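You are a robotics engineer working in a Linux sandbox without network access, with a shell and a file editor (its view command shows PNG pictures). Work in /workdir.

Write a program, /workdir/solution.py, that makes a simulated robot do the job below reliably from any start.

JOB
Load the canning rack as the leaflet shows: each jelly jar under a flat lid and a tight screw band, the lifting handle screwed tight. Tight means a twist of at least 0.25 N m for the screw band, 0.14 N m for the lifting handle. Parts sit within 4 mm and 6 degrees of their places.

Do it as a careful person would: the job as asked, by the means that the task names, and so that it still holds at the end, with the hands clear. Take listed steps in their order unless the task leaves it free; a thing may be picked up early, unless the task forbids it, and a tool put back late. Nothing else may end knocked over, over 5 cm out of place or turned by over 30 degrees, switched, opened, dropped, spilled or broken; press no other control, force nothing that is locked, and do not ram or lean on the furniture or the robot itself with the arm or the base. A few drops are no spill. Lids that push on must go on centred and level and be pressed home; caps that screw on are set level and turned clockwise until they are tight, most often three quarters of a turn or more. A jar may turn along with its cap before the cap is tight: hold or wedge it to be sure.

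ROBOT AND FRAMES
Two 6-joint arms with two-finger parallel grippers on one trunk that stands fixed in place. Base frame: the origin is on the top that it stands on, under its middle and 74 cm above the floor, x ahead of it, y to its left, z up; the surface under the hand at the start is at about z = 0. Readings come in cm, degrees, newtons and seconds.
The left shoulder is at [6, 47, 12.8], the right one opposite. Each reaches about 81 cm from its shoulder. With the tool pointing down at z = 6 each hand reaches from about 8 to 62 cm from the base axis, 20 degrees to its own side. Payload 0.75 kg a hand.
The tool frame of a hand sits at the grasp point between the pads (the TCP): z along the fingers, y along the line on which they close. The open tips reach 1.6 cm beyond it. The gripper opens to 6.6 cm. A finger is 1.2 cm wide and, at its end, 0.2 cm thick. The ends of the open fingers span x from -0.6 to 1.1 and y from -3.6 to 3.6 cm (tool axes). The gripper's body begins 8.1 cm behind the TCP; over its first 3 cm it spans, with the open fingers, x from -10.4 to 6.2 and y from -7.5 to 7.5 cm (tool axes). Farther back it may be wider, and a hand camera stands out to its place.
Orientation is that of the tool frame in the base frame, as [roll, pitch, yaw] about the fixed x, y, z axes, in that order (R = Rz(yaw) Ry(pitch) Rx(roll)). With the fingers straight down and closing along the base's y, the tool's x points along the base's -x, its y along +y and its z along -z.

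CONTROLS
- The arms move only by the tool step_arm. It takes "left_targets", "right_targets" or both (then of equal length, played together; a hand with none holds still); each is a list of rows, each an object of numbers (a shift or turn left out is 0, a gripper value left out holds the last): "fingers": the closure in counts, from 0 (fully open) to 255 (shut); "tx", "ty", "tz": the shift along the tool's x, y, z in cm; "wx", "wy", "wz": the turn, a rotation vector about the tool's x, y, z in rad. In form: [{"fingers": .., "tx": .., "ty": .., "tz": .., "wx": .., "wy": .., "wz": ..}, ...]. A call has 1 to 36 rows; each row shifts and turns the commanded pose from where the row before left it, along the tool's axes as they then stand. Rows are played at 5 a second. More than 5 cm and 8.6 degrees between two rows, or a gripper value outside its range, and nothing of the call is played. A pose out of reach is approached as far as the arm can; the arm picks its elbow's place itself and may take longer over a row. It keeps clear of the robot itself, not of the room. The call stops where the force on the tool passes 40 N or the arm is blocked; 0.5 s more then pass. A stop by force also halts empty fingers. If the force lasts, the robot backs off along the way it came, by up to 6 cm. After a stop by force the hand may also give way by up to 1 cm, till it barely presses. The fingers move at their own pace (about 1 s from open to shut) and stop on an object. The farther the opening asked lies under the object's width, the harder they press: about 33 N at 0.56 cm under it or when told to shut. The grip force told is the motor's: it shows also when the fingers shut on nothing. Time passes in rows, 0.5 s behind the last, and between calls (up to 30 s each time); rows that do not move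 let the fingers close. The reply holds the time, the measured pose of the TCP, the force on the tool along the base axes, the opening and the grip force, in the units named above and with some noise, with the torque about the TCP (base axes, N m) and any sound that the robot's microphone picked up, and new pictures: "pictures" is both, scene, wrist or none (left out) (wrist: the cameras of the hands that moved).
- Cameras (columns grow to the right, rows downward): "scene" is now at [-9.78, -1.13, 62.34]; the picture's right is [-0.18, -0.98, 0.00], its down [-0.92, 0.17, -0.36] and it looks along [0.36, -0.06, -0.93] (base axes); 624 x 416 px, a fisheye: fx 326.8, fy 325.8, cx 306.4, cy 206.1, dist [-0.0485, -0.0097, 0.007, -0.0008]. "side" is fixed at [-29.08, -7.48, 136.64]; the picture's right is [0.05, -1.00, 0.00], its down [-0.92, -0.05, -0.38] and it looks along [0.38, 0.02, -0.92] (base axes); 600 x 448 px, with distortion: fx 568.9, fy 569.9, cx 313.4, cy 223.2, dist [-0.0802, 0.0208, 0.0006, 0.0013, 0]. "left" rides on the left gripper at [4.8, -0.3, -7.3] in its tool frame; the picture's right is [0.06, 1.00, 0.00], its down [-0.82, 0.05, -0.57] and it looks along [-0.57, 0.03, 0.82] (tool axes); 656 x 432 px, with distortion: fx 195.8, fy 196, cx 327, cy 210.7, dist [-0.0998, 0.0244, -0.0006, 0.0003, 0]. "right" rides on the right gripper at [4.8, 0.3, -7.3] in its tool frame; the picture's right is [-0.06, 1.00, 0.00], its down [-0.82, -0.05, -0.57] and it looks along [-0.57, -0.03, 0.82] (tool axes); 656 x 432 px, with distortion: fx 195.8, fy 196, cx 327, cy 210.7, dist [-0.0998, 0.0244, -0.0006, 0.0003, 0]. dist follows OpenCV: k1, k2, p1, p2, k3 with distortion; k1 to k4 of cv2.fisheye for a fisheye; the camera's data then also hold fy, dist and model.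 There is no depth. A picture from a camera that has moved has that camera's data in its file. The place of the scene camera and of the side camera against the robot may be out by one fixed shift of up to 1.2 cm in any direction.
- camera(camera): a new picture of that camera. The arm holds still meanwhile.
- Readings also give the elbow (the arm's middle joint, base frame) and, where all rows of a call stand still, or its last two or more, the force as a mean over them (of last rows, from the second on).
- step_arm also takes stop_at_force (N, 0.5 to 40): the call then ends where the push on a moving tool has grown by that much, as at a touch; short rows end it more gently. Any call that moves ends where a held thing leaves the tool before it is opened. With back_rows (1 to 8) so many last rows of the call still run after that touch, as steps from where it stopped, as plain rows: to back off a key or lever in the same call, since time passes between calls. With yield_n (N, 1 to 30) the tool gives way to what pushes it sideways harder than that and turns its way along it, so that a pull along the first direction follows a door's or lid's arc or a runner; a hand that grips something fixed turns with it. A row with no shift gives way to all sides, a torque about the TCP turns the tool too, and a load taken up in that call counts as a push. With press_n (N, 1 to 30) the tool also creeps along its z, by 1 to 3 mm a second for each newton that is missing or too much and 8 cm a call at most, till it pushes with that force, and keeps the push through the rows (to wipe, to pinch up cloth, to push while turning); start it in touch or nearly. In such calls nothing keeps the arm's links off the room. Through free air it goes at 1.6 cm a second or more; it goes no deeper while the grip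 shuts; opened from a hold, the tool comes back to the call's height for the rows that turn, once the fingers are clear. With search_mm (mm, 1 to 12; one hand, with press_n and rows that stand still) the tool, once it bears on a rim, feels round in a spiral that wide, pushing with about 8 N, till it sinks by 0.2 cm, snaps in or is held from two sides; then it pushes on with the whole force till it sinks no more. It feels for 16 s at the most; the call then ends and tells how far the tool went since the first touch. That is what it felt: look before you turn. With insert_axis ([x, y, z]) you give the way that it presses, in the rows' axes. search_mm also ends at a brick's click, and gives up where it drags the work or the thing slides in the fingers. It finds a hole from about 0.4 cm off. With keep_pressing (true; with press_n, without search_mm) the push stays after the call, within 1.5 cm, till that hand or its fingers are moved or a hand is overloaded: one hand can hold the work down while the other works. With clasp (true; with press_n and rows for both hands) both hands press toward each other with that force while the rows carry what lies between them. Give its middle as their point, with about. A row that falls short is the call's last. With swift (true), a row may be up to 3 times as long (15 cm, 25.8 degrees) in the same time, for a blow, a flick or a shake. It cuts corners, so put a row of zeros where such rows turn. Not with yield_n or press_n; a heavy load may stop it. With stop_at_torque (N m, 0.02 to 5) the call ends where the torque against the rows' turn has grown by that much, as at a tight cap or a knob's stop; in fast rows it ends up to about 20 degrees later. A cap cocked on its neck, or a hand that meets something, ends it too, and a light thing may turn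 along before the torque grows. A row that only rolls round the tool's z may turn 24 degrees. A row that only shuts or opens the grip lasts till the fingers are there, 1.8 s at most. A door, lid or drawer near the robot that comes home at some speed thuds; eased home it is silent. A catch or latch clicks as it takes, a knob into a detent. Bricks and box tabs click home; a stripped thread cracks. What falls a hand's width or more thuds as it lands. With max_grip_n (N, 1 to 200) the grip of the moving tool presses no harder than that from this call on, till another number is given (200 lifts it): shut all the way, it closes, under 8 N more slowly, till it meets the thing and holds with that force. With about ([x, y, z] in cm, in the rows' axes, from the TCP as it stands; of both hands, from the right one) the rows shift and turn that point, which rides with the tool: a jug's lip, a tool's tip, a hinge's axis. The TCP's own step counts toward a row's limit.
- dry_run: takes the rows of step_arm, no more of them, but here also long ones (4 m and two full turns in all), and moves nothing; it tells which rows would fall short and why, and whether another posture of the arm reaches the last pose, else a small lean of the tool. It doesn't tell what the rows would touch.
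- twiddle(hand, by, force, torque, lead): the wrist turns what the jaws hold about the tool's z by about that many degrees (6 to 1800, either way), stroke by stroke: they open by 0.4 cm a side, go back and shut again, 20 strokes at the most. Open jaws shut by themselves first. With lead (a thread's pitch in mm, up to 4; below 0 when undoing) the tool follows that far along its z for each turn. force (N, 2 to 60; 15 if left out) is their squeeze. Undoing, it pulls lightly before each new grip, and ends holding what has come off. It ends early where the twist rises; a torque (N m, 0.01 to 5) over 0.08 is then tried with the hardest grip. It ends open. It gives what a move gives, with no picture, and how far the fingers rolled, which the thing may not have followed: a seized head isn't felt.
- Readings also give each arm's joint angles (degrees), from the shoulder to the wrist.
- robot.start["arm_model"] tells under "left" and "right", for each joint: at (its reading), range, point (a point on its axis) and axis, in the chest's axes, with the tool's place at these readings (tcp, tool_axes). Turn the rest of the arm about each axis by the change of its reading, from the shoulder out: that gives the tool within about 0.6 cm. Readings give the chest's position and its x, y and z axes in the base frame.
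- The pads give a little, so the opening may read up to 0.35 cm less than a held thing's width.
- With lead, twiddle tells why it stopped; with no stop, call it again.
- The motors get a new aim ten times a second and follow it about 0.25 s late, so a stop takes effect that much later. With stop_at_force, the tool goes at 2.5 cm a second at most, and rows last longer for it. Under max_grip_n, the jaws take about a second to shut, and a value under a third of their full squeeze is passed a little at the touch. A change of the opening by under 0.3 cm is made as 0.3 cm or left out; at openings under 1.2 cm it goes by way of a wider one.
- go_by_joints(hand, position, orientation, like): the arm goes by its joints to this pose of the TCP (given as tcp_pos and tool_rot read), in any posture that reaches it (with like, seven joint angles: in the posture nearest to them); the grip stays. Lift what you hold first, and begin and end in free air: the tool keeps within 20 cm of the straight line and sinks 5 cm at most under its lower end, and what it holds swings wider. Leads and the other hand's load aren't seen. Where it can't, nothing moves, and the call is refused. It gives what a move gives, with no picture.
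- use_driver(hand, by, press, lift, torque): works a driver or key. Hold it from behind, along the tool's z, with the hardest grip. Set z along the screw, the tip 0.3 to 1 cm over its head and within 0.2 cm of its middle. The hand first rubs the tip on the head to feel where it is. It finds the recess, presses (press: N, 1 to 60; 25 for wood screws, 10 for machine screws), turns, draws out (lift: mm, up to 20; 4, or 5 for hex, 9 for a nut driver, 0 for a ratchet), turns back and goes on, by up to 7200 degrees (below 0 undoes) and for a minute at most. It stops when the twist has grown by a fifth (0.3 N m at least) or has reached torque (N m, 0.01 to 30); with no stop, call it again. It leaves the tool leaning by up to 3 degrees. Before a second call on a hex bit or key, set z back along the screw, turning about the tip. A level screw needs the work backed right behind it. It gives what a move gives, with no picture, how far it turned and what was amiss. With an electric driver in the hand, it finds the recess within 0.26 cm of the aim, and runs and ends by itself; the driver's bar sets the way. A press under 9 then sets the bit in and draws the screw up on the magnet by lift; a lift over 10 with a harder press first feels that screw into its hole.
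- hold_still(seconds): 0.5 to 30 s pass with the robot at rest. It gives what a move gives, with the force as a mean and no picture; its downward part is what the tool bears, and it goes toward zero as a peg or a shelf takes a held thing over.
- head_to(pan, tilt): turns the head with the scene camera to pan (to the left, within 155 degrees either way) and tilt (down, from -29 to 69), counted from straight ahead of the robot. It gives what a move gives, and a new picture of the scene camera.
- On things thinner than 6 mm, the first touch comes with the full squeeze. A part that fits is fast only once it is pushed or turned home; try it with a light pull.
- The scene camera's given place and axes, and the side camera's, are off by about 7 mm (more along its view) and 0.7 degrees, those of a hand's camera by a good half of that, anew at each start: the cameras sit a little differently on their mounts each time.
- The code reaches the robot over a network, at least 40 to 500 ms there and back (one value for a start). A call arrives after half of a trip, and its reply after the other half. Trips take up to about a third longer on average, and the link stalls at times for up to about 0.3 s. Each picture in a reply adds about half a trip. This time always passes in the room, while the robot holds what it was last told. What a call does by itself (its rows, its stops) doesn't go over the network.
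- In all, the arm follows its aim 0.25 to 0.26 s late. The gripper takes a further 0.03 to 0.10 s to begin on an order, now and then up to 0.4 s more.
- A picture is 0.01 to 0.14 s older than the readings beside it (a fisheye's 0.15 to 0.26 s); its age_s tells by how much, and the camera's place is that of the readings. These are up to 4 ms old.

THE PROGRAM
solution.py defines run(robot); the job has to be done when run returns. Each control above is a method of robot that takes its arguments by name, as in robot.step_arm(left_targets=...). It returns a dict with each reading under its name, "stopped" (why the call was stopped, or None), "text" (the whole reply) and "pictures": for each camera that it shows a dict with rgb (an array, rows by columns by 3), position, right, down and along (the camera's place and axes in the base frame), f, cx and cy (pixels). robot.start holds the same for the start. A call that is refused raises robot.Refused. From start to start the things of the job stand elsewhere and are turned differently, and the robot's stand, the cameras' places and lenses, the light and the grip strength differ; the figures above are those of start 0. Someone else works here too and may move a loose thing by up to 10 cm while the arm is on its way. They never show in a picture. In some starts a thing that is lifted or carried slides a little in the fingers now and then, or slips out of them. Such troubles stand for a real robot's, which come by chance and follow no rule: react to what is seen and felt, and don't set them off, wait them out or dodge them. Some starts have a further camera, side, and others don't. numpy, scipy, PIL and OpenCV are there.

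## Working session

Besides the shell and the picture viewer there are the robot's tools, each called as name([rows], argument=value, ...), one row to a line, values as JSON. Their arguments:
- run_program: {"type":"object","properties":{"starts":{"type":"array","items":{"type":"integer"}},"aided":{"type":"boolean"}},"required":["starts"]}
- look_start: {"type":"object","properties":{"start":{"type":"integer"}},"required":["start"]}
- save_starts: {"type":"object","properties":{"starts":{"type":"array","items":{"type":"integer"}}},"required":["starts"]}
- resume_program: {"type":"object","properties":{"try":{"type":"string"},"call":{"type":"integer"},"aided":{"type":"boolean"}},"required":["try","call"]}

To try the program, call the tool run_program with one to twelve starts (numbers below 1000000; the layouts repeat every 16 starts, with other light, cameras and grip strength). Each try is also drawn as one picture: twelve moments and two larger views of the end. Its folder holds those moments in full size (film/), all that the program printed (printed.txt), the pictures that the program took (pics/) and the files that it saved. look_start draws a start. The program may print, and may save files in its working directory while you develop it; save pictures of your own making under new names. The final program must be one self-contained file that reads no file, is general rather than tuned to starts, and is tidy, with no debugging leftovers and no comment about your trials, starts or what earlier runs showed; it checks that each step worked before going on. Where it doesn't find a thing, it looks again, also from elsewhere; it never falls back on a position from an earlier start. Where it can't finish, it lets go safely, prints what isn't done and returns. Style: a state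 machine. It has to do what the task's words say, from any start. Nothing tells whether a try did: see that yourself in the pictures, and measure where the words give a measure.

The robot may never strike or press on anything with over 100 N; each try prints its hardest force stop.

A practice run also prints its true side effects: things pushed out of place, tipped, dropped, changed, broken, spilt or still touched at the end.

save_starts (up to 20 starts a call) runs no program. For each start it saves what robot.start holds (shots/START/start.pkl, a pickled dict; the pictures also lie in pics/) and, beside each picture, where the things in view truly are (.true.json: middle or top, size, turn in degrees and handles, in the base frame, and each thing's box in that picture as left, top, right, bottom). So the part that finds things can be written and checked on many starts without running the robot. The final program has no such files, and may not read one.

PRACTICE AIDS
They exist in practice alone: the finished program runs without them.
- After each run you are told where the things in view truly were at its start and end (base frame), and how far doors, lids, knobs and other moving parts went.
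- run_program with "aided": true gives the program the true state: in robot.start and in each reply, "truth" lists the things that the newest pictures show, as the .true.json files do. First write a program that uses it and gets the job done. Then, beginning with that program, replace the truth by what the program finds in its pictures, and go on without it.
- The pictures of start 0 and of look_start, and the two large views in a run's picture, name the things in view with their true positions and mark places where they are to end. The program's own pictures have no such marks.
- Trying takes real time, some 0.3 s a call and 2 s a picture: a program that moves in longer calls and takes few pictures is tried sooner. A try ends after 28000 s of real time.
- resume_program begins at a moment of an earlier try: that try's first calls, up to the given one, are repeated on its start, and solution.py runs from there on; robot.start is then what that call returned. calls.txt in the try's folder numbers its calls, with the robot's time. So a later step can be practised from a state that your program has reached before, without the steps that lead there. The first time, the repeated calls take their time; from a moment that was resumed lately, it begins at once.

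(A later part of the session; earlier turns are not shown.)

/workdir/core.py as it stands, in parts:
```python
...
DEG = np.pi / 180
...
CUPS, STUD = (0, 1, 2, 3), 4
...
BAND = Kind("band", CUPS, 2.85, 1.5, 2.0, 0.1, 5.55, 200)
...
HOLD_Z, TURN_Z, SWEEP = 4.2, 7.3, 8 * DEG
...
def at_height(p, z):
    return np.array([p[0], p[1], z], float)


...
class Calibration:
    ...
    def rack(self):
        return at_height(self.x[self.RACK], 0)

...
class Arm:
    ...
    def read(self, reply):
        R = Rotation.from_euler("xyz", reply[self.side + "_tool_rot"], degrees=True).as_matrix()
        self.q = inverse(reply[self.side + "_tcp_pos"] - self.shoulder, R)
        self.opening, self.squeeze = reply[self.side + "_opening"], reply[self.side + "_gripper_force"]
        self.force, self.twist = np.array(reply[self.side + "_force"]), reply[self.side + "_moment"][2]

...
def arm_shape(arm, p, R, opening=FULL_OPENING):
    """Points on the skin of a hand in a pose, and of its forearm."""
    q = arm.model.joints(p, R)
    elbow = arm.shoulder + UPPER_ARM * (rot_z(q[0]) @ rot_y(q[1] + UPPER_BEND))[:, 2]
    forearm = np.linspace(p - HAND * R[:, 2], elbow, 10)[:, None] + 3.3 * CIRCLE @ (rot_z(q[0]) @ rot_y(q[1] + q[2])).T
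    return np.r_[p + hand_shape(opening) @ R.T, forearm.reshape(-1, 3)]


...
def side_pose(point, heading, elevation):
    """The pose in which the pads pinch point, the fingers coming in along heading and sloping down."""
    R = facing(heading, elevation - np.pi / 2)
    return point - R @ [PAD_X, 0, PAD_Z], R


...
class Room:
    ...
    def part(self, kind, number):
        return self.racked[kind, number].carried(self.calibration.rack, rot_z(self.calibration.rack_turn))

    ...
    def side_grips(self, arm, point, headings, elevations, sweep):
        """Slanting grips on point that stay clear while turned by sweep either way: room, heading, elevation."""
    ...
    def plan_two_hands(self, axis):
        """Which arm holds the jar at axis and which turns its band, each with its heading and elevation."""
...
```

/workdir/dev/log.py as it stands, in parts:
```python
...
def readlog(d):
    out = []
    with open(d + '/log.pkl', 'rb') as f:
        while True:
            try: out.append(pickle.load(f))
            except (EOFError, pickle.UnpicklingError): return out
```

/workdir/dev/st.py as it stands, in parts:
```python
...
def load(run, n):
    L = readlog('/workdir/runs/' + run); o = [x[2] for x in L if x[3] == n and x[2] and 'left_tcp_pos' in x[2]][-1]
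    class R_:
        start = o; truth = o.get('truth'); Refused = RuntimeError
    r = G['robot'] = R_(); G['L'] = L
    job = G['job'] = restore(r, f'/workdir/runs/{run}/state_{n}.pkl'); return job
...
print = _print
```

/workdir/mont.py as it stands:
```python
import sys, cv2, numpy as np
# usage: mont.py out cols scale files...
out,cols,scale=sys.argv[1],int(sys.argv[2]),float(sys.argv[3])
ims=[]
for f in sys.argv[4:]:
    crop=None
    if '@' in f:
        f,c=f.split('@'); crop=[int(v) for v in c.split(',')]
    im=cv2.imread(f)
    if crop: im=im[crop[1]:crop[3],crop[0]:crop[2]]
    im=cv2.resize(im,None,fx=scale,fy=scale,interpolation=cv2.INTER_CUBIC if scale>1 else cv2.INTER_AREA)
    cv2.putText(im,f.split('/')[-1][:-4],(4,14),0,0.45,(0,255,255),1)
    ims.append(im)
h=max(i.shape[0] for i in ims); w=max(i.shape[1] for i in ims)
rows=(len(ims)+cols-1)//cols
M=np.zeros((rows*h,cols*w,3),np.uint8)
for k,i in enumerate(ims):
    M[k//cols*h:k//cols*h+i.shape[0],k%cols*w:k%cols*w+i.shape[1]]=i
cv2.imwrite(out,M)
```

View /tmp/m.png

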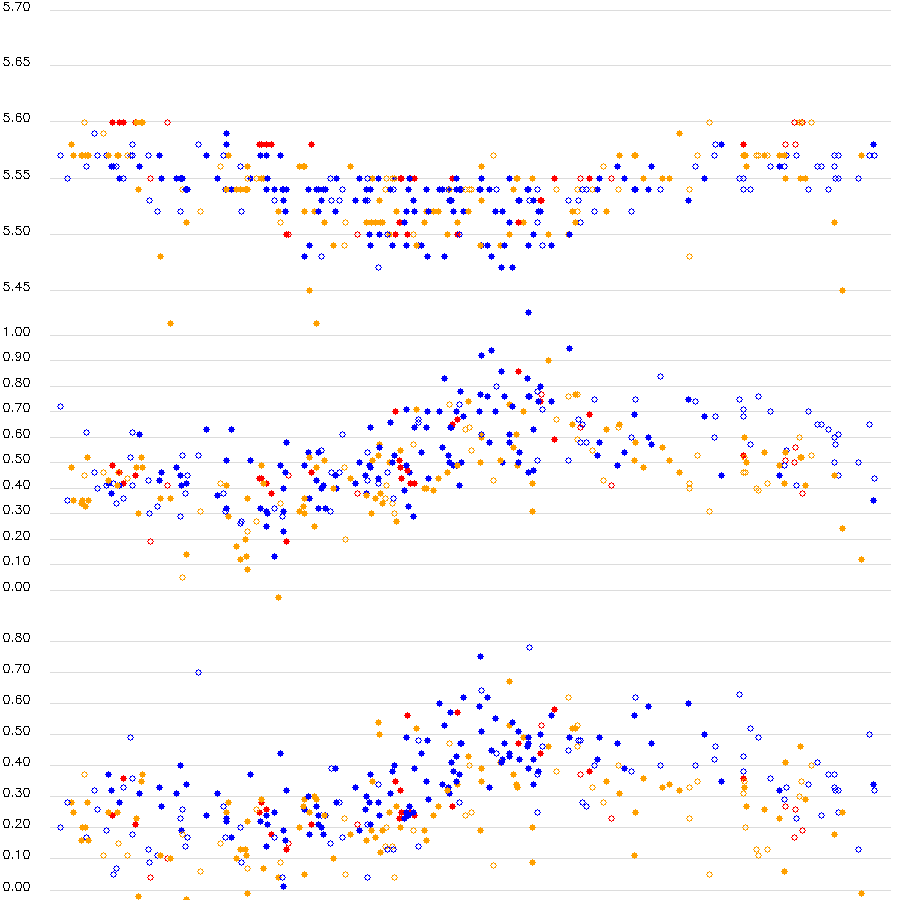

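```bash
cd /workdir; cat dev/fake.py | head -150; cat dev/st.py; sed -n '/^class Calibration/,/^class ArmModel/p' src/b_calib.py
```

```text
# kinematic stand-in: python3 dev/fake.py seed0 seed1 [move_p] [slip_p] [-v]
import sys, pickle, time, traceback, io, contextlib
exec(open('/workdir/core.py').read())
np.set_printoptions(precision=2, suppress=True, linewidth=200)
NAMES = {'homemade jelly jar': JAR, 'flat lid': LID, 'screw band': BAND, 'lifting handle': HANDLE}
LOW, HIGH = np.array([-175, -104, 2, -175, -105, -175]) * DEG, np.array([175, 70, 178, 175, 126, 175]) * DEG
class FA:
    pass
Thing.upright = property(lambda t: lean(t.axis) < 40 * DEG)
ROD_WIDTH = 0.9
def lying(t): return abs(t.axis[2]) < 0.7
class Fake:
    class Refused(Exception): pass
    def __init__(s, seed, move_p, slip_p):
        s.rng = np.random.default_rng(seed); n = seed % 16; s.move_p, s.slip_p = move_p, slip_p
        s.start = pickle.load(open(f'/workdir/shots/{n}/start.pkl', 'rb')); s.T = pickle.load(open(f'/workdir/shots/{n}/truth.pkl', 'rb'))
        s.things, s.scenery, s.notes, s.calls, s.rows = [], [], [], 0, 0
        for t in s.T:
            c = np.array(t['centre']); a = t['yaw'] * DEG; u = towards(a); nn = towards(a + np.pi / 2)
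            if t['name'] in NAMES:
                k = NAMES[t['name']]; s.things.append(Thing(k, c - u * k.height / 2, u) if t['tilt'] > 45 else Thing(k, at_height(c, t['foot_top_z'][0]))); s.things[-1].turned = 0
            if t['name'] == 'canning rack': s.rack, s.turn = at_height(c, 0), wrap(a, np.pi / 2)
            if t['name'] == 'leaflet':
                nn *= np.sign(nn[0]); s.scenery += [(*(c + u * k + nn * (-9.65 + d))[:2], 1.8, h) for k in np.arange(-21, 22, 2) for d, h in LEAFLET_SLOPE]
            if t['name'] == 'lid board': s.scenery += [(*(c + u * k)[:2], 3.1, 0.7) for k in np.arange(-13, 14, 2)]
        s.arms = {}
        for side in ('left', 'right'):
            a = s.arms[side] = FA(); a.side = side; a.shoulder = np.array(s.start['chest position']) + s.start['arm_model'][side]['point'][1]
            a.p = np.array(s.start[side + '_tcp_pos']) - a.shoulder; a.R = Rotation.from_euler('xyz', s.start[side + '_tool_rot'], degrees=True).as_matrix()
            a.q = inverse(a.p, a.R); a.opening, a.held, a.twist = 6.6, None, 0
        s.cups = [s.rack + rot_z(s.turn + k * np.pi / 2) @ [CUP_OFFSET, CUP_OFFSET, 0] for k in range(4)]
    def note(s, *a):
        m = ' '.join(map(str, a)); print('   FAKE', s.calls, m); s.notes.append(m)
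    def pose(s, a): p, R = forward(a.q); return p + a.shoulder, R
    def racked(s, t): return gap(t.p, s.rack) < 9
    def support(s, t):
        if not s.racked(t) or not t.upright: return 0.0
        z = TOUCH_Z[t.kind]; return z + (SEAT_Z[t.kind] - z) * min(t.turned / s.need(t), 1)
    def need(s, t): return (450 if t.kind is BAND else 1440) * DEG
    def columns(s, skip=()):
        c = Room.MAST + [(*x[:2], x[2] - 1.2, x[3]) for x in s.scenery] + [(*s.rack[:2], PLATE_R, PLATE_Z)] + [(*c[:2], 3.4, CUP_Z) for c in s.cups] + [(*a.shoulder[:2], *z) for a in s.arms.values() for z in ((10, 2), (7.5, 20))]
        for t in s.things:
            if t not in skip and (t.upright or t.kind is not HANDLE): c = c + columns_of(t)
            elif t not in skip: c = c + [(*(t.p + t.axis * k)[:2], r, t.p[2] + r) for k, r in [(0.3, 1.4), (10.2, 1.5)] + [(k, .45) for k in range(1, 10)]]
        return np.array(c)
    def collide(s, a):
        p, R = s.pose(a); shape = p + hand_shape(round(a.opening, 1)) @ R.T
        near = [t for t in s.things if gap(t.middle, p) < 2.5 or t is a.held]
        d = distance_to(shape, s.columns(near))
        if d < -0.15 or shape[:, 2].min() < -0.25: s.hits.append(('hand', a.side, round(min(d, shape[:, 2].min()), 2), p.round(1)))
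        if a.held and not s.racked(a.held):
            d = distance_to(outline_of(a.held), s.columns([a.held]))
            if d < -0.15: s.hits.append(('load', a.side, round(d, 2), p.round(1)))
        b = [b for b in s.arms.values() if b is not a][0]; pb, Rb = s.pose(b)
        if gap(p, pb) < 35 and cKDTree(pb + hand_shape(round(b.opening, 1)) @ Rb.T).query(shape)[0].min() < 0.3: s.hits.append(('arms', p.round(1)))
    def fingers(s, a, counts):
        want = 6.6 * (1 - counts / 255); p, R = s.pose(a)
        if want > a.opening:
            a.opening = want
            if a.held: s.drop(a)
            return
        a.opening = want
        for t in s.things:
            l = t.relative(p, R); pad = np.array([PAD_X, 0, PAD_Z]); k = (pad - l.p) @ l.axis; off = l.p + k * l.axis - pad
            if abs(l.axis[1]) < 0.5 and -0.6 < k < t.kind.height + 0.6 and abs(off[0]) < 0.9 and abs(off[1]) < 0.7 and abs(off[2]) < 0.9:
                w = ROD_WIDTH if t.kind is HANDLE and 1 < k < 9 else t.kind.width
                if t.kind is LID and any(o.kind is BAND and gap(o.p, t.p) < 1 for o in s.things): continue
                if w > a.opening: a.opening, a.held, a.rel = w, t, Thing(t.kind, l.p - [0, off[1] * (not s.racked(t)), 0], l.axis)
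            elif abs(l.axis[1]) > 0.8 and t.kind in (LID, BAND) and np.linalg.norm(l.middle - pad) < t.kind.radius and t.kind.height > a.opening:
                a.opening, a.held, a.rel = t.kind.height, t, posed_at(t.kind, l.middle * [1, 0, 1], l.axis)
        if a.held: a.slip = s.rng.integers(2, 14) if s.rng.random() < s.slip_p and not s.racked(a.held) else -1
    def drop(s, a):
        t, a.held = a.held, None; fall = outline_of(t)[:, 2].min() - s.support(t); m = t.middle; k = t.kind
        axis = t.axis
        if fall > 2.5:
            r = s.rng.random(); side = towards(s.rng.uniform(0, 6.3))
            axis = side if k is HANDLE or (k is JAR and r < 0.6) or (k is BAND and r < 0.1) else -UP if r < 0.5 and k is not JAR else UP
        elif lean(axis) < (70 if k in (LID, BAND) else 12) * DEG: axis = UP
        elif k in (LID, BAND) or axis[2] < -0.95: axis = -UP
        else: axis = unit(axis * [1, 1, 0])
        n = posed_at(k, at_height(m, k.radius if abs(axis[2]) < 0.5 else k.height / 2), axis); t.axis, t.p = n.axis, n.p
        if t.upright: t.p = at_height(t.p, s.support(t))
        if fall > 0.7: s.note('dropped', k.name, 'by %.1f' % fall, 'axis', axis)
    def disturb(s):
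        loose = [t for t in s.things if not s.racked(t) and all(a.held is not t for a in s.arms.values())]
        if not loose: return
        t = loose[s.rng.integers(len(loose))] if s.rng.random() < 0.5 or JOB.thing is None else min(loose, key=lambda t: gap(t.middle, JOB.thing.middle))
        for _ in range(30):
            n = Thing(t.kind, at_height(t.p + towards(s.rng.uniform(0, 6.3)) * s.rng.uniform(4, 10), 0 if t.upright else t.p[2]), t.axis); o = outline_of(n)
            if distance_to(o, s.columns([t])) > 0.5 and distance_to(o * [1, 1, 0], s.columns([t])) > 0.7 and o[:, 0].min() > -6 and np.abs(o[:, 1]).max() < 64 and min(gap(n.middle, a.shoulder) for a in s.arms.values()) < 56 and all(np.linalg.norm(s.pose(a)[0] - x.middle) > 10 for a in s.arms.values() for x in (n, t)):
                print('   FAKE moved', t.kind.name, t.p, n.p); t.p = n.p; return
    def step_arm(s, left_targets=None, right_targets=None, pictures=None, max_grip_n=None):
        a = s.arms['left' if left_targets else 'right']; rows = left_targets or right_targets; s.calls += 1; s.rows += len(rows); s.hits = []; extra = {}
        assert len(rows) <= 36
        if len(rows) > 8 and s.rng.random() < s.move_p: s.disturb()
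        for r in rows:
            if 'fingers' in r:
                if r is rows[0]: s.fingers(a, r['fingers'])
                continue
            t, w = np.array([r.get(k, 0) for k in ('tx', 'ty', 'tz')]), np.array([r.get(k, 0) for k in ('wx', 'wy', 'wz')])
            if np.linalg.norm(t) > 5 or np.linalg.norm(w) > (24 if np.abs(w[:2]).max() < 1e-5 and np.abs(t).max() < 1e-4 else 8.6) * DEG: raise s.Refused(f'row too long {t} {w}')
            a.p, a.R = a.p + a.R @ t, a.R @ from_vector(w); aim = inverse(a.p, a.R)
            if np.any(aim < LOW) or np.any(aim > HIGH) or np.abs(aim - a.q).max() > 60 * DEG:
                s.note('OUT OF REACH', a.side, aim / DEG, a.q / DEG); extra[a.side + ' hand out of reach'] = 1; a.p, a.R = forward(a.q); break
            R0 = s.pose(a)[1]; a.q = np.clip(a.q, aim - JOINT_PLAY, aim + JOINT_PLAY); p, R = s.pose(a); h = a.held
            if h:
                both = all(b.held for b in s.arms.values()); spin = -to_vector(R @ R0.T)[2]
                seated = s.racked(h) and h.kind in (BAND, HANDLE) and h.p[2] < TOUCH_Z[h.kind] + 0.1
                if seated:
                    limit = s.need(h) + (30 * DEG if both or h.kind is HANDLE else -10 * DEG); h.turned = max(h.turned, min(h.turned + spin, limit))
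                    a.twist = 0.05 + max(h.turned - s.need(h), 0) / DEG * 0.05
                    for b in s.arms.values(): b.twist = b.twist if b is a else -0.7 * a.twist * both
                n = a.rel.carried(p, R); low = s.support(h) - n.p[2] if s.racked(n) else -outline_of(n)[:, 2].min()
                if low > 0: a.q = inverse(p + low * UP - a.shoulder, R); n.p[2] += low
                if both or (seated and low > -0.3): h.p[2] = s.support(h)
                else: h.p, h.axis = n.p, n.axis
                a.slip -= 1
                if a.slip == 0 and not s.racked(h) and distance_to(outline_of(h) * [1, 1, 0], s.columns([h])) > 0.5: s.drop(a); a.opening = 0
            else: a.twist = 0
            s.collide(a)
        if s.hits: s.note('HIT', JOB.state.__name__, len(s.hits), min(s.hits, key=lambda h: h[2] if len(h) > 2 else -9))
        return dict(s.reply([a.side] if pictures else []), **extra)
    def reply(s, cams):
        out = dict(stopped=None, pictures={c: s.start['pictures'][c] for c in cams})
        for side, a in s.arms.items():
            p, R = s.pose(a); out.update({side + '_tcp_pos': p, side + '_tool_rot': Rotation.from_matrix(R).as_euler('xyz', degrees=True), side + '_opening': a.opening, side + '_moment': [0, 0, a.twist], side + '_force': [0, 0, 0], side + '_gripper_force': 30})
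        return out
    def head_to(s, pan, tilt):
        r = s.reply([]); s.calls += 1; R = rot_z(pan * DEG) @ rot_y((90 + tilt) * DEG) @ rot_z(-np.pi / 2)
        r['pictures']['scene'] = dict(s.start['pictures']['scene'], right=R[:, 0], down=R[:, 1], along=R[:, 2]); return r
def find_rack(view): return W.rack + np.r_[W.rng.normal(0, 0.7, 2), 0]
def find_scenery(view, rack): return W.scenery
def copy_of(t, noise=0.0, **k):
    n = Thing(t.kind, t.p + np.r_[W.rng.normal(0, noise, 2), 0], t.axis); n.score = 0.9; vars(n).update(k); return n
def free(t): return all(a.held is not t for a in W.arms.values())
def guess_of(t, noise):
    if t.kind is HANDLE or t.upright: return copy_of(t, noise)
    return copy_of(Thing(t.kind, at_height(t.middle, 0)), noise, score=0.18 if t.kind is JAR else 0.3 if lying(t) else 0.9)
def find_things(view, centre, half):
    return [guess_of(t, 0.7 if view.fisheye else 0.1) for t in W.things if np.all(np.abs(t.middle[:2] - centre[:2]) < half) and view.sees(view.project([t.middle]))[0] and free(t)]
def measure(view, thing, spread=1.0, free_height=False):
    T = [t for t in W.things if t.kind is thing.kind and gap(t.middle, thing.middle) < spread * 1.2 and view.sees(view.project(outline_of(t))).mean() > 0.4 and (abs(t.axis @ thing.axis) > 0.9)]
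    if not T: return None
    t = T[0] if T[0].axis @ thing.axis > 0 else T[0].flipped()
    return copy_of(t, 0.04, looks=1)
def shifted(view, thing, spread, free_height=False):
    T = [t for t in W.things if t.kind is thing.kind and gap(t.middle, thing.middle) < 1]
    return copy_of(T[0], 0.04, looks=1) if T else copy_of(thing, score=0.1)
def find_anyhow(views, kind, centre, leniency):
    return [copy_of(t, 0.05, looks=len(views)) for t in W.things if t.kind is kind and free(t) and np.abs(t.middle - centre)[:2].max() < 7]
# exec this, then job = load('022_start114', 402)
import pickle, sys, os
os.makedirs('/tmp/w', exist_ok=True); os.chdir('/tmp/w')
exec(open('/workdir/core.py').read()); exec(open('/workdir/dev/log.py').read()); exec(open('/workdir/dev/harness.py').read())
def load(run, n):
    L = readlog('/workdir/runs/' + run); o = [x[2] for x in L if x[3] == n and x[2] and 'left_tcp_pos' in x[2]][-1]
    class R_:
        start = o; truth = o.get('truth'); Refused = RuntimeError
    r = G['robot'] = R_(); G['L'] = L
    job = G['job'] = restore(r, f'/workdir/runs/{run}/state_{n}.pkl'); return job
def at(n, arm): arm.read([x[2] for x in G['L'] if x[3] == n and x[2] and 'left_tcp_pos' in x[2]][-1])
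def truth(n): return [x[2] for x in G['L'] if x[3] <= n and x[2] and x[2].get('truth')][-1]['truth']
print = _print
class Calibration:
    """How the two arms, their cameras and the rack truly stand, kept up by one Kalman filter."""

    RACK = np.arange(38, 41)

    def __init__(self):
        self.x = np.zeros(41)
        self.P = np.diag(np.r_[ArmModel.SPREAD, ArmModel.SPREAD, 1.0, 1.0, 1.0] ** 2)

    @property
    def rack(self):
        return at_height(self.x[self.RACK], 0)

    @property
    def rack_turn(self):
        return self.x[self.RACK][2]

    def cup(self, number):
        return self.rack + rot_z(self.rack_turn + number * np.pi / 2) @ [CUP_OFFSET, CUP_OFFSET, PLATE_Z]

    def put_rack(self, centre):
        self.x[self.RACK[:2]] = centre[:2]
        self.P[self.RACK, :] = self.P[:, self.RACK] = 0
        self.loosen_rack(1.5, 30 * DEG)

    def loosen_rack(self, distance, angle):
        self.P[self.RACK, self.RACK] += np.array([distance, distance, angle]) ** 2

    def estimate(self, misses, noise, involved):
        """The state and covariance that explain a measurement, and how surprising it was."""
        x = self.x
        for _ in range(3):
            r = misses(x)
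            H = np.zeros((len(r), len(x)))
            H[:, involved] = np.array([misses(x + step) - r for step in np.eye(len(x))[involved] * 1e-5]).T / 1e-5
            innovation, S = H @ (x - self.x) - r, H @ self.P @ H.T + noise
            gain = np.linalg.solve(S, H @ self.P).T
            x = self.x + gain @ innovation
        P = self.P - gain @ S @ gain.T
        return x, (P + P.T) / 2, innovation @ np.linalg.solve(S, innovation)


class ArmModel:
```

```bash
cd /workdir; cat > /tmp/t5.py <<'E'
exec(open('/workdir/dev/st.py').read())
import glob, re
res=[]
for d in sorted(glob.glob('/workdir/runs/024_*')+glob.glob('/workdir/runs/025_*')):
    ns=[int(l.split()[0]) for l in open(d+'/verbose.txt') if re.match(r'\d+ t=\d+ tighten_band',l)]
    if not ns: continue
    job=load(d.split('/')[-1],ns[0]); room=job.room; s=''
    for number in CUPS:
        axis=room.part(BAND,number).p; out=[]
        for sw in (8,12):
            SWEEP=sw*DEG
            plan=room.plan_two_hands(axis)
            if plan is None: out.append('  NONE        '); continue
            (holder,*hold),(turner,h,e)=plan
            low,high=at_height(axis,HOLD_Z),at_height(axis,TURN_Z)
            hr=room.side_grips(holder,low,[hold[0]],[hold[1]],0)[0][0]; tr=room.side_grips(turner,high,[h],[e],SWEEP)[0][0]
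            tree=cKDTree(np.concatenate([arm_shape(turner,*side_pose(high,h+x,e),5.8) for x in (-SWEEP,SWEEP)]))
            b=tree.query(arm_shape(holder,*side_pose(low,*hold),5.8))[0].min()
            out.append('%.1f %.1f %.1f e%d'%(hr,tr,b,round(e/DEG)))
        s+=' | '+' > '.join(out)
    print(d[-3:],room.calibration.rack[:2].round(0),s,flush=True)
E
time python3 /tmp/t5.py
```

```text
200 [29. 10.]  | 0.7 0.9 0.9 e55 > 0.7 1.0 0.8 e55 | 0.7 1.7 0.8 e55 > 0.7 1.4 0.8 e55 | 0.7 1.9 0.9 e55 > 0.7 1.8 0.8 e55 | 0.7 2.0 0.8 e55 > 0.7 1.6 0.8 e55
201 [27. 11.]  | 0.7 1.1 0.9 e55 > 0.7 1.1 0.8 e55 | 0.7 2.0 0.9 e55 > 0.7 1.9 0.8 e55 | 0.7 1.7 1.0 e55 > 0.7 1.6 0.8 e55 | 0.7 1.7 0.8 e55 > 0.7 1.2 0.8 e55
203 [29. -5.]  | 0.7 1.8 1.0 e55 > 0.7 1.7 0.9 e55 | 0.7 1.8 1.0 e55 > 0.7 1.7 0.9 e55 | 0.7 1.7 0.8 e55 > 0.7 1.2 0.8 e55 | 0.7 1.6 0.9 e55 > 0.7 1.4 0.8 e55
204 [26. -9.]  | 0.7 1.8 1.0 e55 > 0.7 1.7 0.9 e55 | 0.7 1.7 1.0 e55 > 0.7 1.6 0.9 e55 | 0.7 1.9 0.9 e55 > 0.7 1.8 0.8 e55 | 0.7 1.7 1.0 e55 > 0.7 1.5 0.9 e55
205 [29. -5.]  | 0.7 1.8 1.0 e55 > 0.7 1.7 0.9 e55 | 0.7 1.7 1.0 e55 > 0.7 1.6 0.9 e55 | 0.7 1.8 1.0 e55 > 0.7 1.7 0.9 e55 | 0.7 1.8 0.9 e55 > 0.7 1.7 0.8 e55
206 [31.  0.]  | 0.7 1.8 1.0 e55 > 0.7 1.8 0.9 e55 | 0.7 1.9 1.0 e55 > 0.7 1.8 0.9 e55 | 0.7 1.8 1.0 e55 > 0.7 1.7 0.9 e55 | 0.7 1.9 1.0 e55 > 0.7 1.7 0.9 e55
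207 [28.  5.]  | 0.7 1.7 0.9 e55 > 0.7 1.5 0.8 e55 | 0.7 1.9 0.8 e55 > 0.7 1.5 0.8 e55 | 0.7 1.8 1.0 e55 > 0.7 1.8 0.9 e55 | 0.7 1.8 1.0 e55 > 0.7 1.6 0.9 e55
208 [29.  0.]  | 0.7 1.8 1.0 e55 > 0.7 1.6 0.9 e55 | 0.7 1.7 1.0 e55 > 0.7 1.7 0.9 e55 | 0.7 1.4 1.0 e55 > 0.7 1.2 0.9 e55 | 0.6 1.8 0.8 e55 > 0.7 1.2 0.9 e55
209 [35. 11.]  | 0.7 0.7 0.9 e45 > 0.7 0.8 0.8 e45 | 0.7 1.8 1.0 e55 > 0.7 1.8 0.9 e55 | 0.7 1.8 1.0 e55 > 0.7 1.8 0.9 e55 | 0.7 1.9 1.0 e55 > 0.7 1.9 0.9 e55
210 [31. -8.]  | 0.7 1.8 0.9 e55 > 0.7 1.7 0.8 e65 | 0.7 1.8 0.9 e55 > 0.7 1.7 0.8 e65 | 0.6 1.8 0.8 e55 > 0.6 1.6 0.7 e55 | 0.7 1.1 0.9 e55 > 0.7 0.9 0.8 e55
211 [31.  2.]  | 0.7 1.4 0.9 e55 > 0.7 1.1 0.8 e55 | 0.7 1.7 1.0 e55 > 0.7 1.7 0.9 e55 | 0.6 1.7 0.8 e55 > 0.7 1.1 0.8 e55 | 0.7 1.7 1.0 e55 > 0.7 1.6 0.9 e55
202 [32. 11.]  | 0.7 1.1 0.8 e45 > 0.7 0.7 0.6 e45 | 0.7 1.7 1.0 e55 > 0.7 1.5 0.9 e55 | 0.7 1.8 0.8 e55 > 0.7 1.4 0.9 e55 | 0.7 1.7 0.9 e55 > 0.7 1.6 0.8 e55
205 [29. -5.]  | 0.7 1.8 1.0 e55 > 0.7 1.8 0.9 e55 | 0.7 1.7 1.0 e55 > 0.7 1.6 0.9 e55 | 0.7 1.8 1.0 e55 > 0.7 1.7 0.9 e55 | 0.7 1.8 0.9 e55 > 0.7 1.6 0.8 e55
212 [ 34. -10.]  | 0.7 1.8 1.0 e55 > 0.7 1.7 0.9 e55 | 0.7 1.7 1.0 e55 > 0.7 1.6 0.9 e55 | 0.6 1.8 0.8 e55 > 0.6 1.7 0.7 e55 | 0.7 1.0 0.9 e45 > 0.7 0.7 0.8 e45
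213 [26. 11.]  | 0.7 1.2 1.0 e45 > 0.6 1.1 0.7 e55 | 0.7 1.7 0.9 e55 > 0.7 1.5 0.8 e55 | 0.6 1.7 0.8 e55 > 0.7 1.1 0.9 e55 | 0.7 1.9 0.8 e55 > 0.7 1.5 0.9 e55
214 [31.  8.]  | 0.7 1.0 0.9 e55 > 0.7 0.9 0.7 e45 | 0.7 1.7 0.6 e55 > 0.7 1.8 0.6 e55 | 0.7 1.8 0.9 e55 > 0.7 1.8 0.8 e55 | 0.7 1.8 0.9 e55 > 0.7 1.5 0.8 e55
215 [29. -0.]  | 0.7 1.7 1.0 e55 > 0.7 1.7 0.9 e55 | 0.7 1.8 1.0 e55 > 0.7 1.7 0.9 e55 | 0.7 1.7 1.0 e55 > 0.7 1.6 0.9 e55 | 0.7 1.8 1.0 e55 > 0.7 1.7 0.9 e55
216 [29. 10.]  | 0.7 1.1 0.9 e55 > 0.7 1.1 0.8 e55 | 0.7 1.9 0.8 e55 > 0.7 1.5 0.8 e55 | 0.7 1.9 0.9 e55 > 0.7 1.8 0.8 e55 | 0.7 2.0 0.8 e55 > 0.7 1.6 0.8 e55
217 [27. 11.]  | 0.7 1.1 1.0 e55 > 0.7 1.1 0.9 e55 | 0.7 1.8 0.9 e55 > 0.7 1.7 0.8 e55 | 0.7 1.7 1.0 e55 > 0.7 1.7 0.8 e55 | 0.7 2.0 0.8 e55 > 0.7 1.7 0.8 e55
real	2m14.946s
user	2m13.295s
sys	0m0.126s
```

View /workdir/runs/026_start303/film.png

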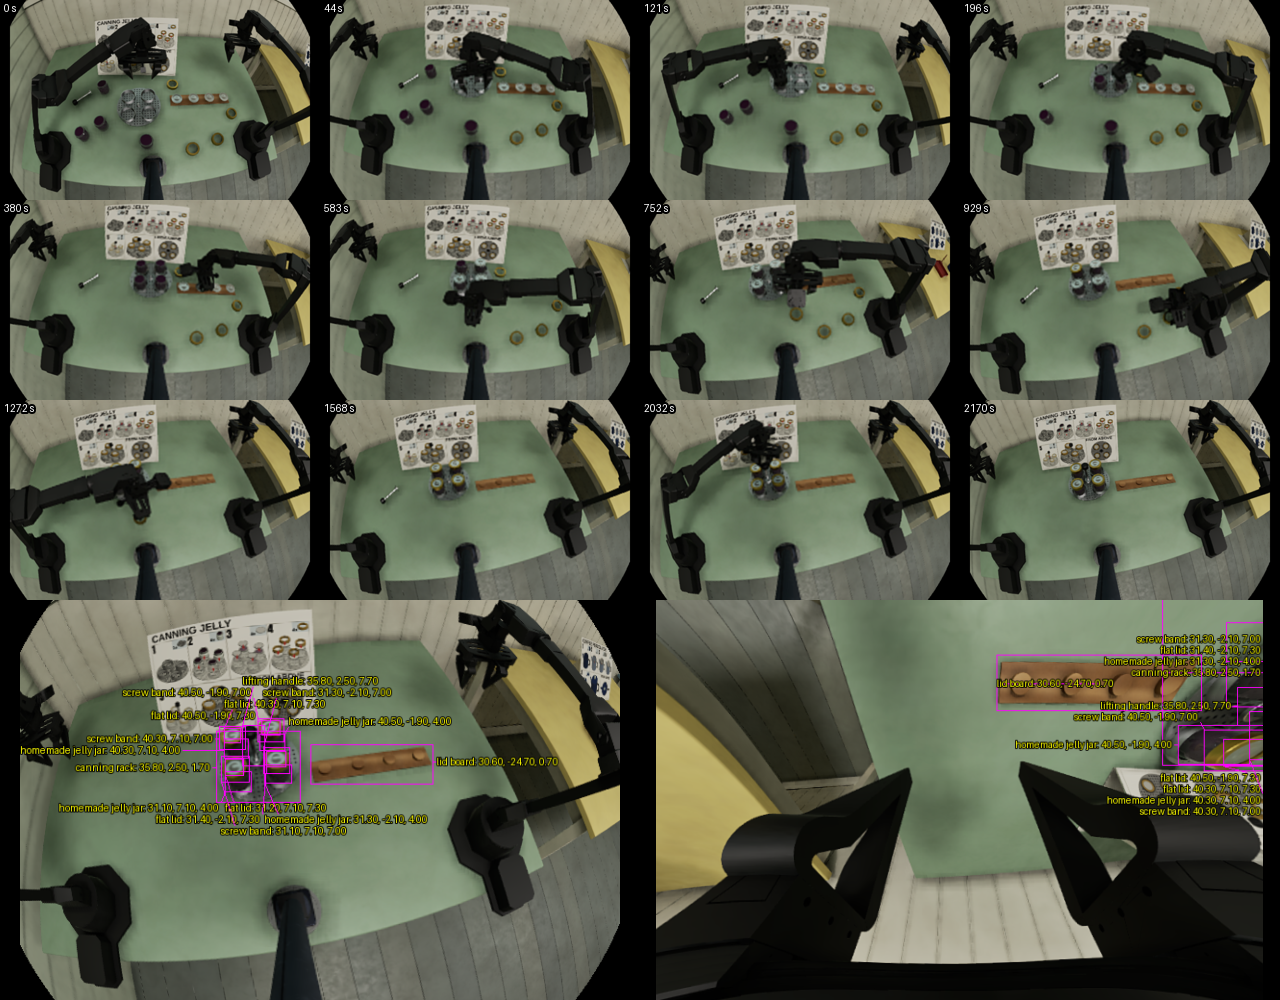

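```bash
cd /workdir; ls runs/026_start303/pics/*scene.png; ls runs/026_start304/pics/*scene.png; grep -n head_to runs/026_start303/calls.txt
```

```text
runs/026_start303/pics/000_scene.png
runs/026_start303/pics/004_scene.png
runs/026_start303/pics/033_scene.png
runs/026_start303/pics/425_scene.png
runs/026_start303/pics/431_scene.png
runs/026_start304/pics/000_scene.png
runs/026_start304/pics/004_scene.png
runs/026_start304/pics/029_scene.png
runs/026_start304/pics/1020_scene.png
runs/026_start304/pics/1098_scene.png
runs/026_start304/pics/1110_scene.png
runs/026_start304/pics/1111_scene.png
runs/026_start304/pics/189_scene.png
runs/026_start304/pics/353_scene.png
runs/026_start304/pics/656_scene.png
3:3 7.2 s head_to
24:24 63.2 s head_to
376:376 693.0 s head_to
382:382 713.9 s head_to
```

```bash
cd /workdir; cat > dev/moves.py <<'E'
import sys, glob, os, numpy as np
exec(open('/workdir/dev/log.py').read())
for d in sorted(glob.glob('/workdir/runs/0*')):
    if not os.path.exists(d+'/log.pkl') or int(os.path.basename(d)[:3])<16: continue
    L=readlog(d); T=[(n,o.get('time'),o['truth']) for name,k,o,n in L if o and o.get('pictures') and o.get('truth')]
    if len(T)<10: continue
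    T0=T[0][2]; first=next((n for name,k,o,n in L if name=='step_arm' and any(r.get('fingers',0)>200 for r in (k.get('left_targets') or k.get('right_targets')))),1e9)
    out=[]; seen=[]
    for n,t,tr in T:
        for x in tr:
            if x['name'] in ('canning rack','lid board','leaflet') or n<first:
                ds=[np.hypot(*(np.array(x['centre'])-y['centre'])[:2]) for y in T0+seen if y['name']==x['name']]
                if ds and min(ds)>2: seen.append(x); out.append('%s n%d t%.0f by %.1f to %s'%(x['name'],n,t,min(ds),x['centre']))
    print(os.path.basename(d),first,out)
E
python3 dev/moves.py
```

```text
016_start0 32 []
017_start0 216 ['canning rack n319 t472 by 3.4 to [30.7, -2.9, 1.7]']
018_start100 33 []
018_start101 36 []
018_start102 34 []
018_start103 35 []
018_start104 33 []
018_start105 36 ['homemade jelly jar n23 t46 by 7.8 to [42.3, 25.1, 3.3]']
018_start106 32 []
018_start107 35 []
020_start101 58 []
020_start102 34 []
020_start103 34 []
020_start107 35 []
020_start108 33 []
020_start109 35 []
020_start110 34 []
020_start111 35 []
020_start112 34 []
020_start113 35 []
020_start114 34 ['homemade jelly jar n18 t36 by 7.1 to [31.4, 8.9, 3.3]']
020_start115 35 []
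021_start16 35 []
021_start18 35 []
021_start19 34 []
021_start21 36 []
021_start23 38 []
021_start24 34 []
021_start25 36 []
021_start28 35 []
021_start30 40 []
021_start31 37 []
022_start103 37 []
022_start104 35 []
022_start105 38 []
022_start106 40 ['homemade jelly jar n24 t62 by 8.5 to [13.4, -7.0, 3.3]']
022_start111 37 []
022_start113 35 []
022_start114 35 ['leaflet n408 t777 by 6.3 to [65.3, -23.5, 13.3]']
022_start115 37 []
023_start114 496 []
024_start200 35 []
024_start201 35 []
024_start202 35 []
024_start203 35 []
024_start204 34 []
024_start205 35 []
024_start206 36 []
024_start207 36 []
024_start208 35 []
024_start209 34 []
024_start210 37 []
024_start211 36 []
025_start202 36 []
025_start205 34 []
025_start212 35 []
025_start213 35 []
025_start214 35 []
025_start215 37 []
025_start216 37 []
025_start217 35 []
```

```bash
cd /workdir; P=runs/026_start303/pics; ls $P/0[0-3]*.png | xargs -n1 basename | tr '\n' ' '; head -26 runs/026_start303/calls.txt | tr '\n' ';'; python3 mont.py /tmp/m.png 3 0.68 $(ls $P/0[0-3]*.png | grep -v "000_\(left\|right\|side\)" | head -12); for f in $(ls $P/0[0-3]*.json | head -14); do echo $f $(cut -c1-40 $f); done
```

```text
000_left.png 000_right.png 000_scene.png 000_side.png 004_scene.png 006_left.png 009_left.png 012_left.png 014_left.png 019_right.png 021_right.png 024_right.png 027_right.png 030_right.png 033_scene.png 035_left.png 038_left.png 1 1.7 s step_arm;2 5.8 s step_arm;3 7.2 s head_to;4 11.3 s step_arm;5 12.5 s step_arm;6 15.4 s step_arm;7 16.4 s step_arm;8 20.8 s step_arm;9 21.9 s step_arm;10 25.0 s step_arm;11 26.1 s step_arm;12 29.6 s step_arm;13 33.5 s step_arm;14 34.6 s step_arm;15 37.5 s step_arm;16 38.6 s step_arm;17 42.9 s step_arm;18 44.0 s step_arm;19 47.1 s step_arm;20 48.1 s step_arm;21 53.7 s step_arm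;22 54.8 s step_arm;23 61.8 s step_arm;24 63.2 s head_to;25 66.8 s step_arm;26 67.8 s step_arm;runs/026_start303/pics/000_left.json {"position": [24.25, 1.01, 28.39], "righ
runs/026_start303/pics/000_right.json {"position": [27.87, -34.05, 33.04], "ri
runs/026_start303/pics/000_scene.json {"position": [-8.03, -0.54, 63.71], "rig
runs/026_start303/pics/000_side.json {"position": [-3.85, 6.95, 104.91], "rig
runs/026_start303/pics/004_scene.json {"position": [-8.63, -0.0, 63.14], "righ
runs/026_start303/pics/006_left.json {"position": [24.46, 12.09, 24.24], "rig
runs/026_start303/pics/009_left.json {"position": [22.42, 5.26, 20.96], "righ
runs/026_start303/pics/012_left.json {"position": [30.76, 10.6, 20.95], "righ
runs/026_start303/pics/014_left.json {"position": [19.32, 21.1, 18.18], "righ
runs/026_start303/pics/019_right.json {"position": [23.48, -6.16, 23.83], "rig
runs/026_start303/pics/021_right.json {"position": [29.21, -3.75, 19.39], "rig
runs/026_start303/pics/024_right.json {"position": [20.06, -0.01, 20.17], "rig
runs/026_start303/pics/027_right.json {"position": [18.89, -16.02, 17.57], "ri
runs/026_start303/pics/030_right.json {"position": [32.77, 2.68, 23.73], "righ
```

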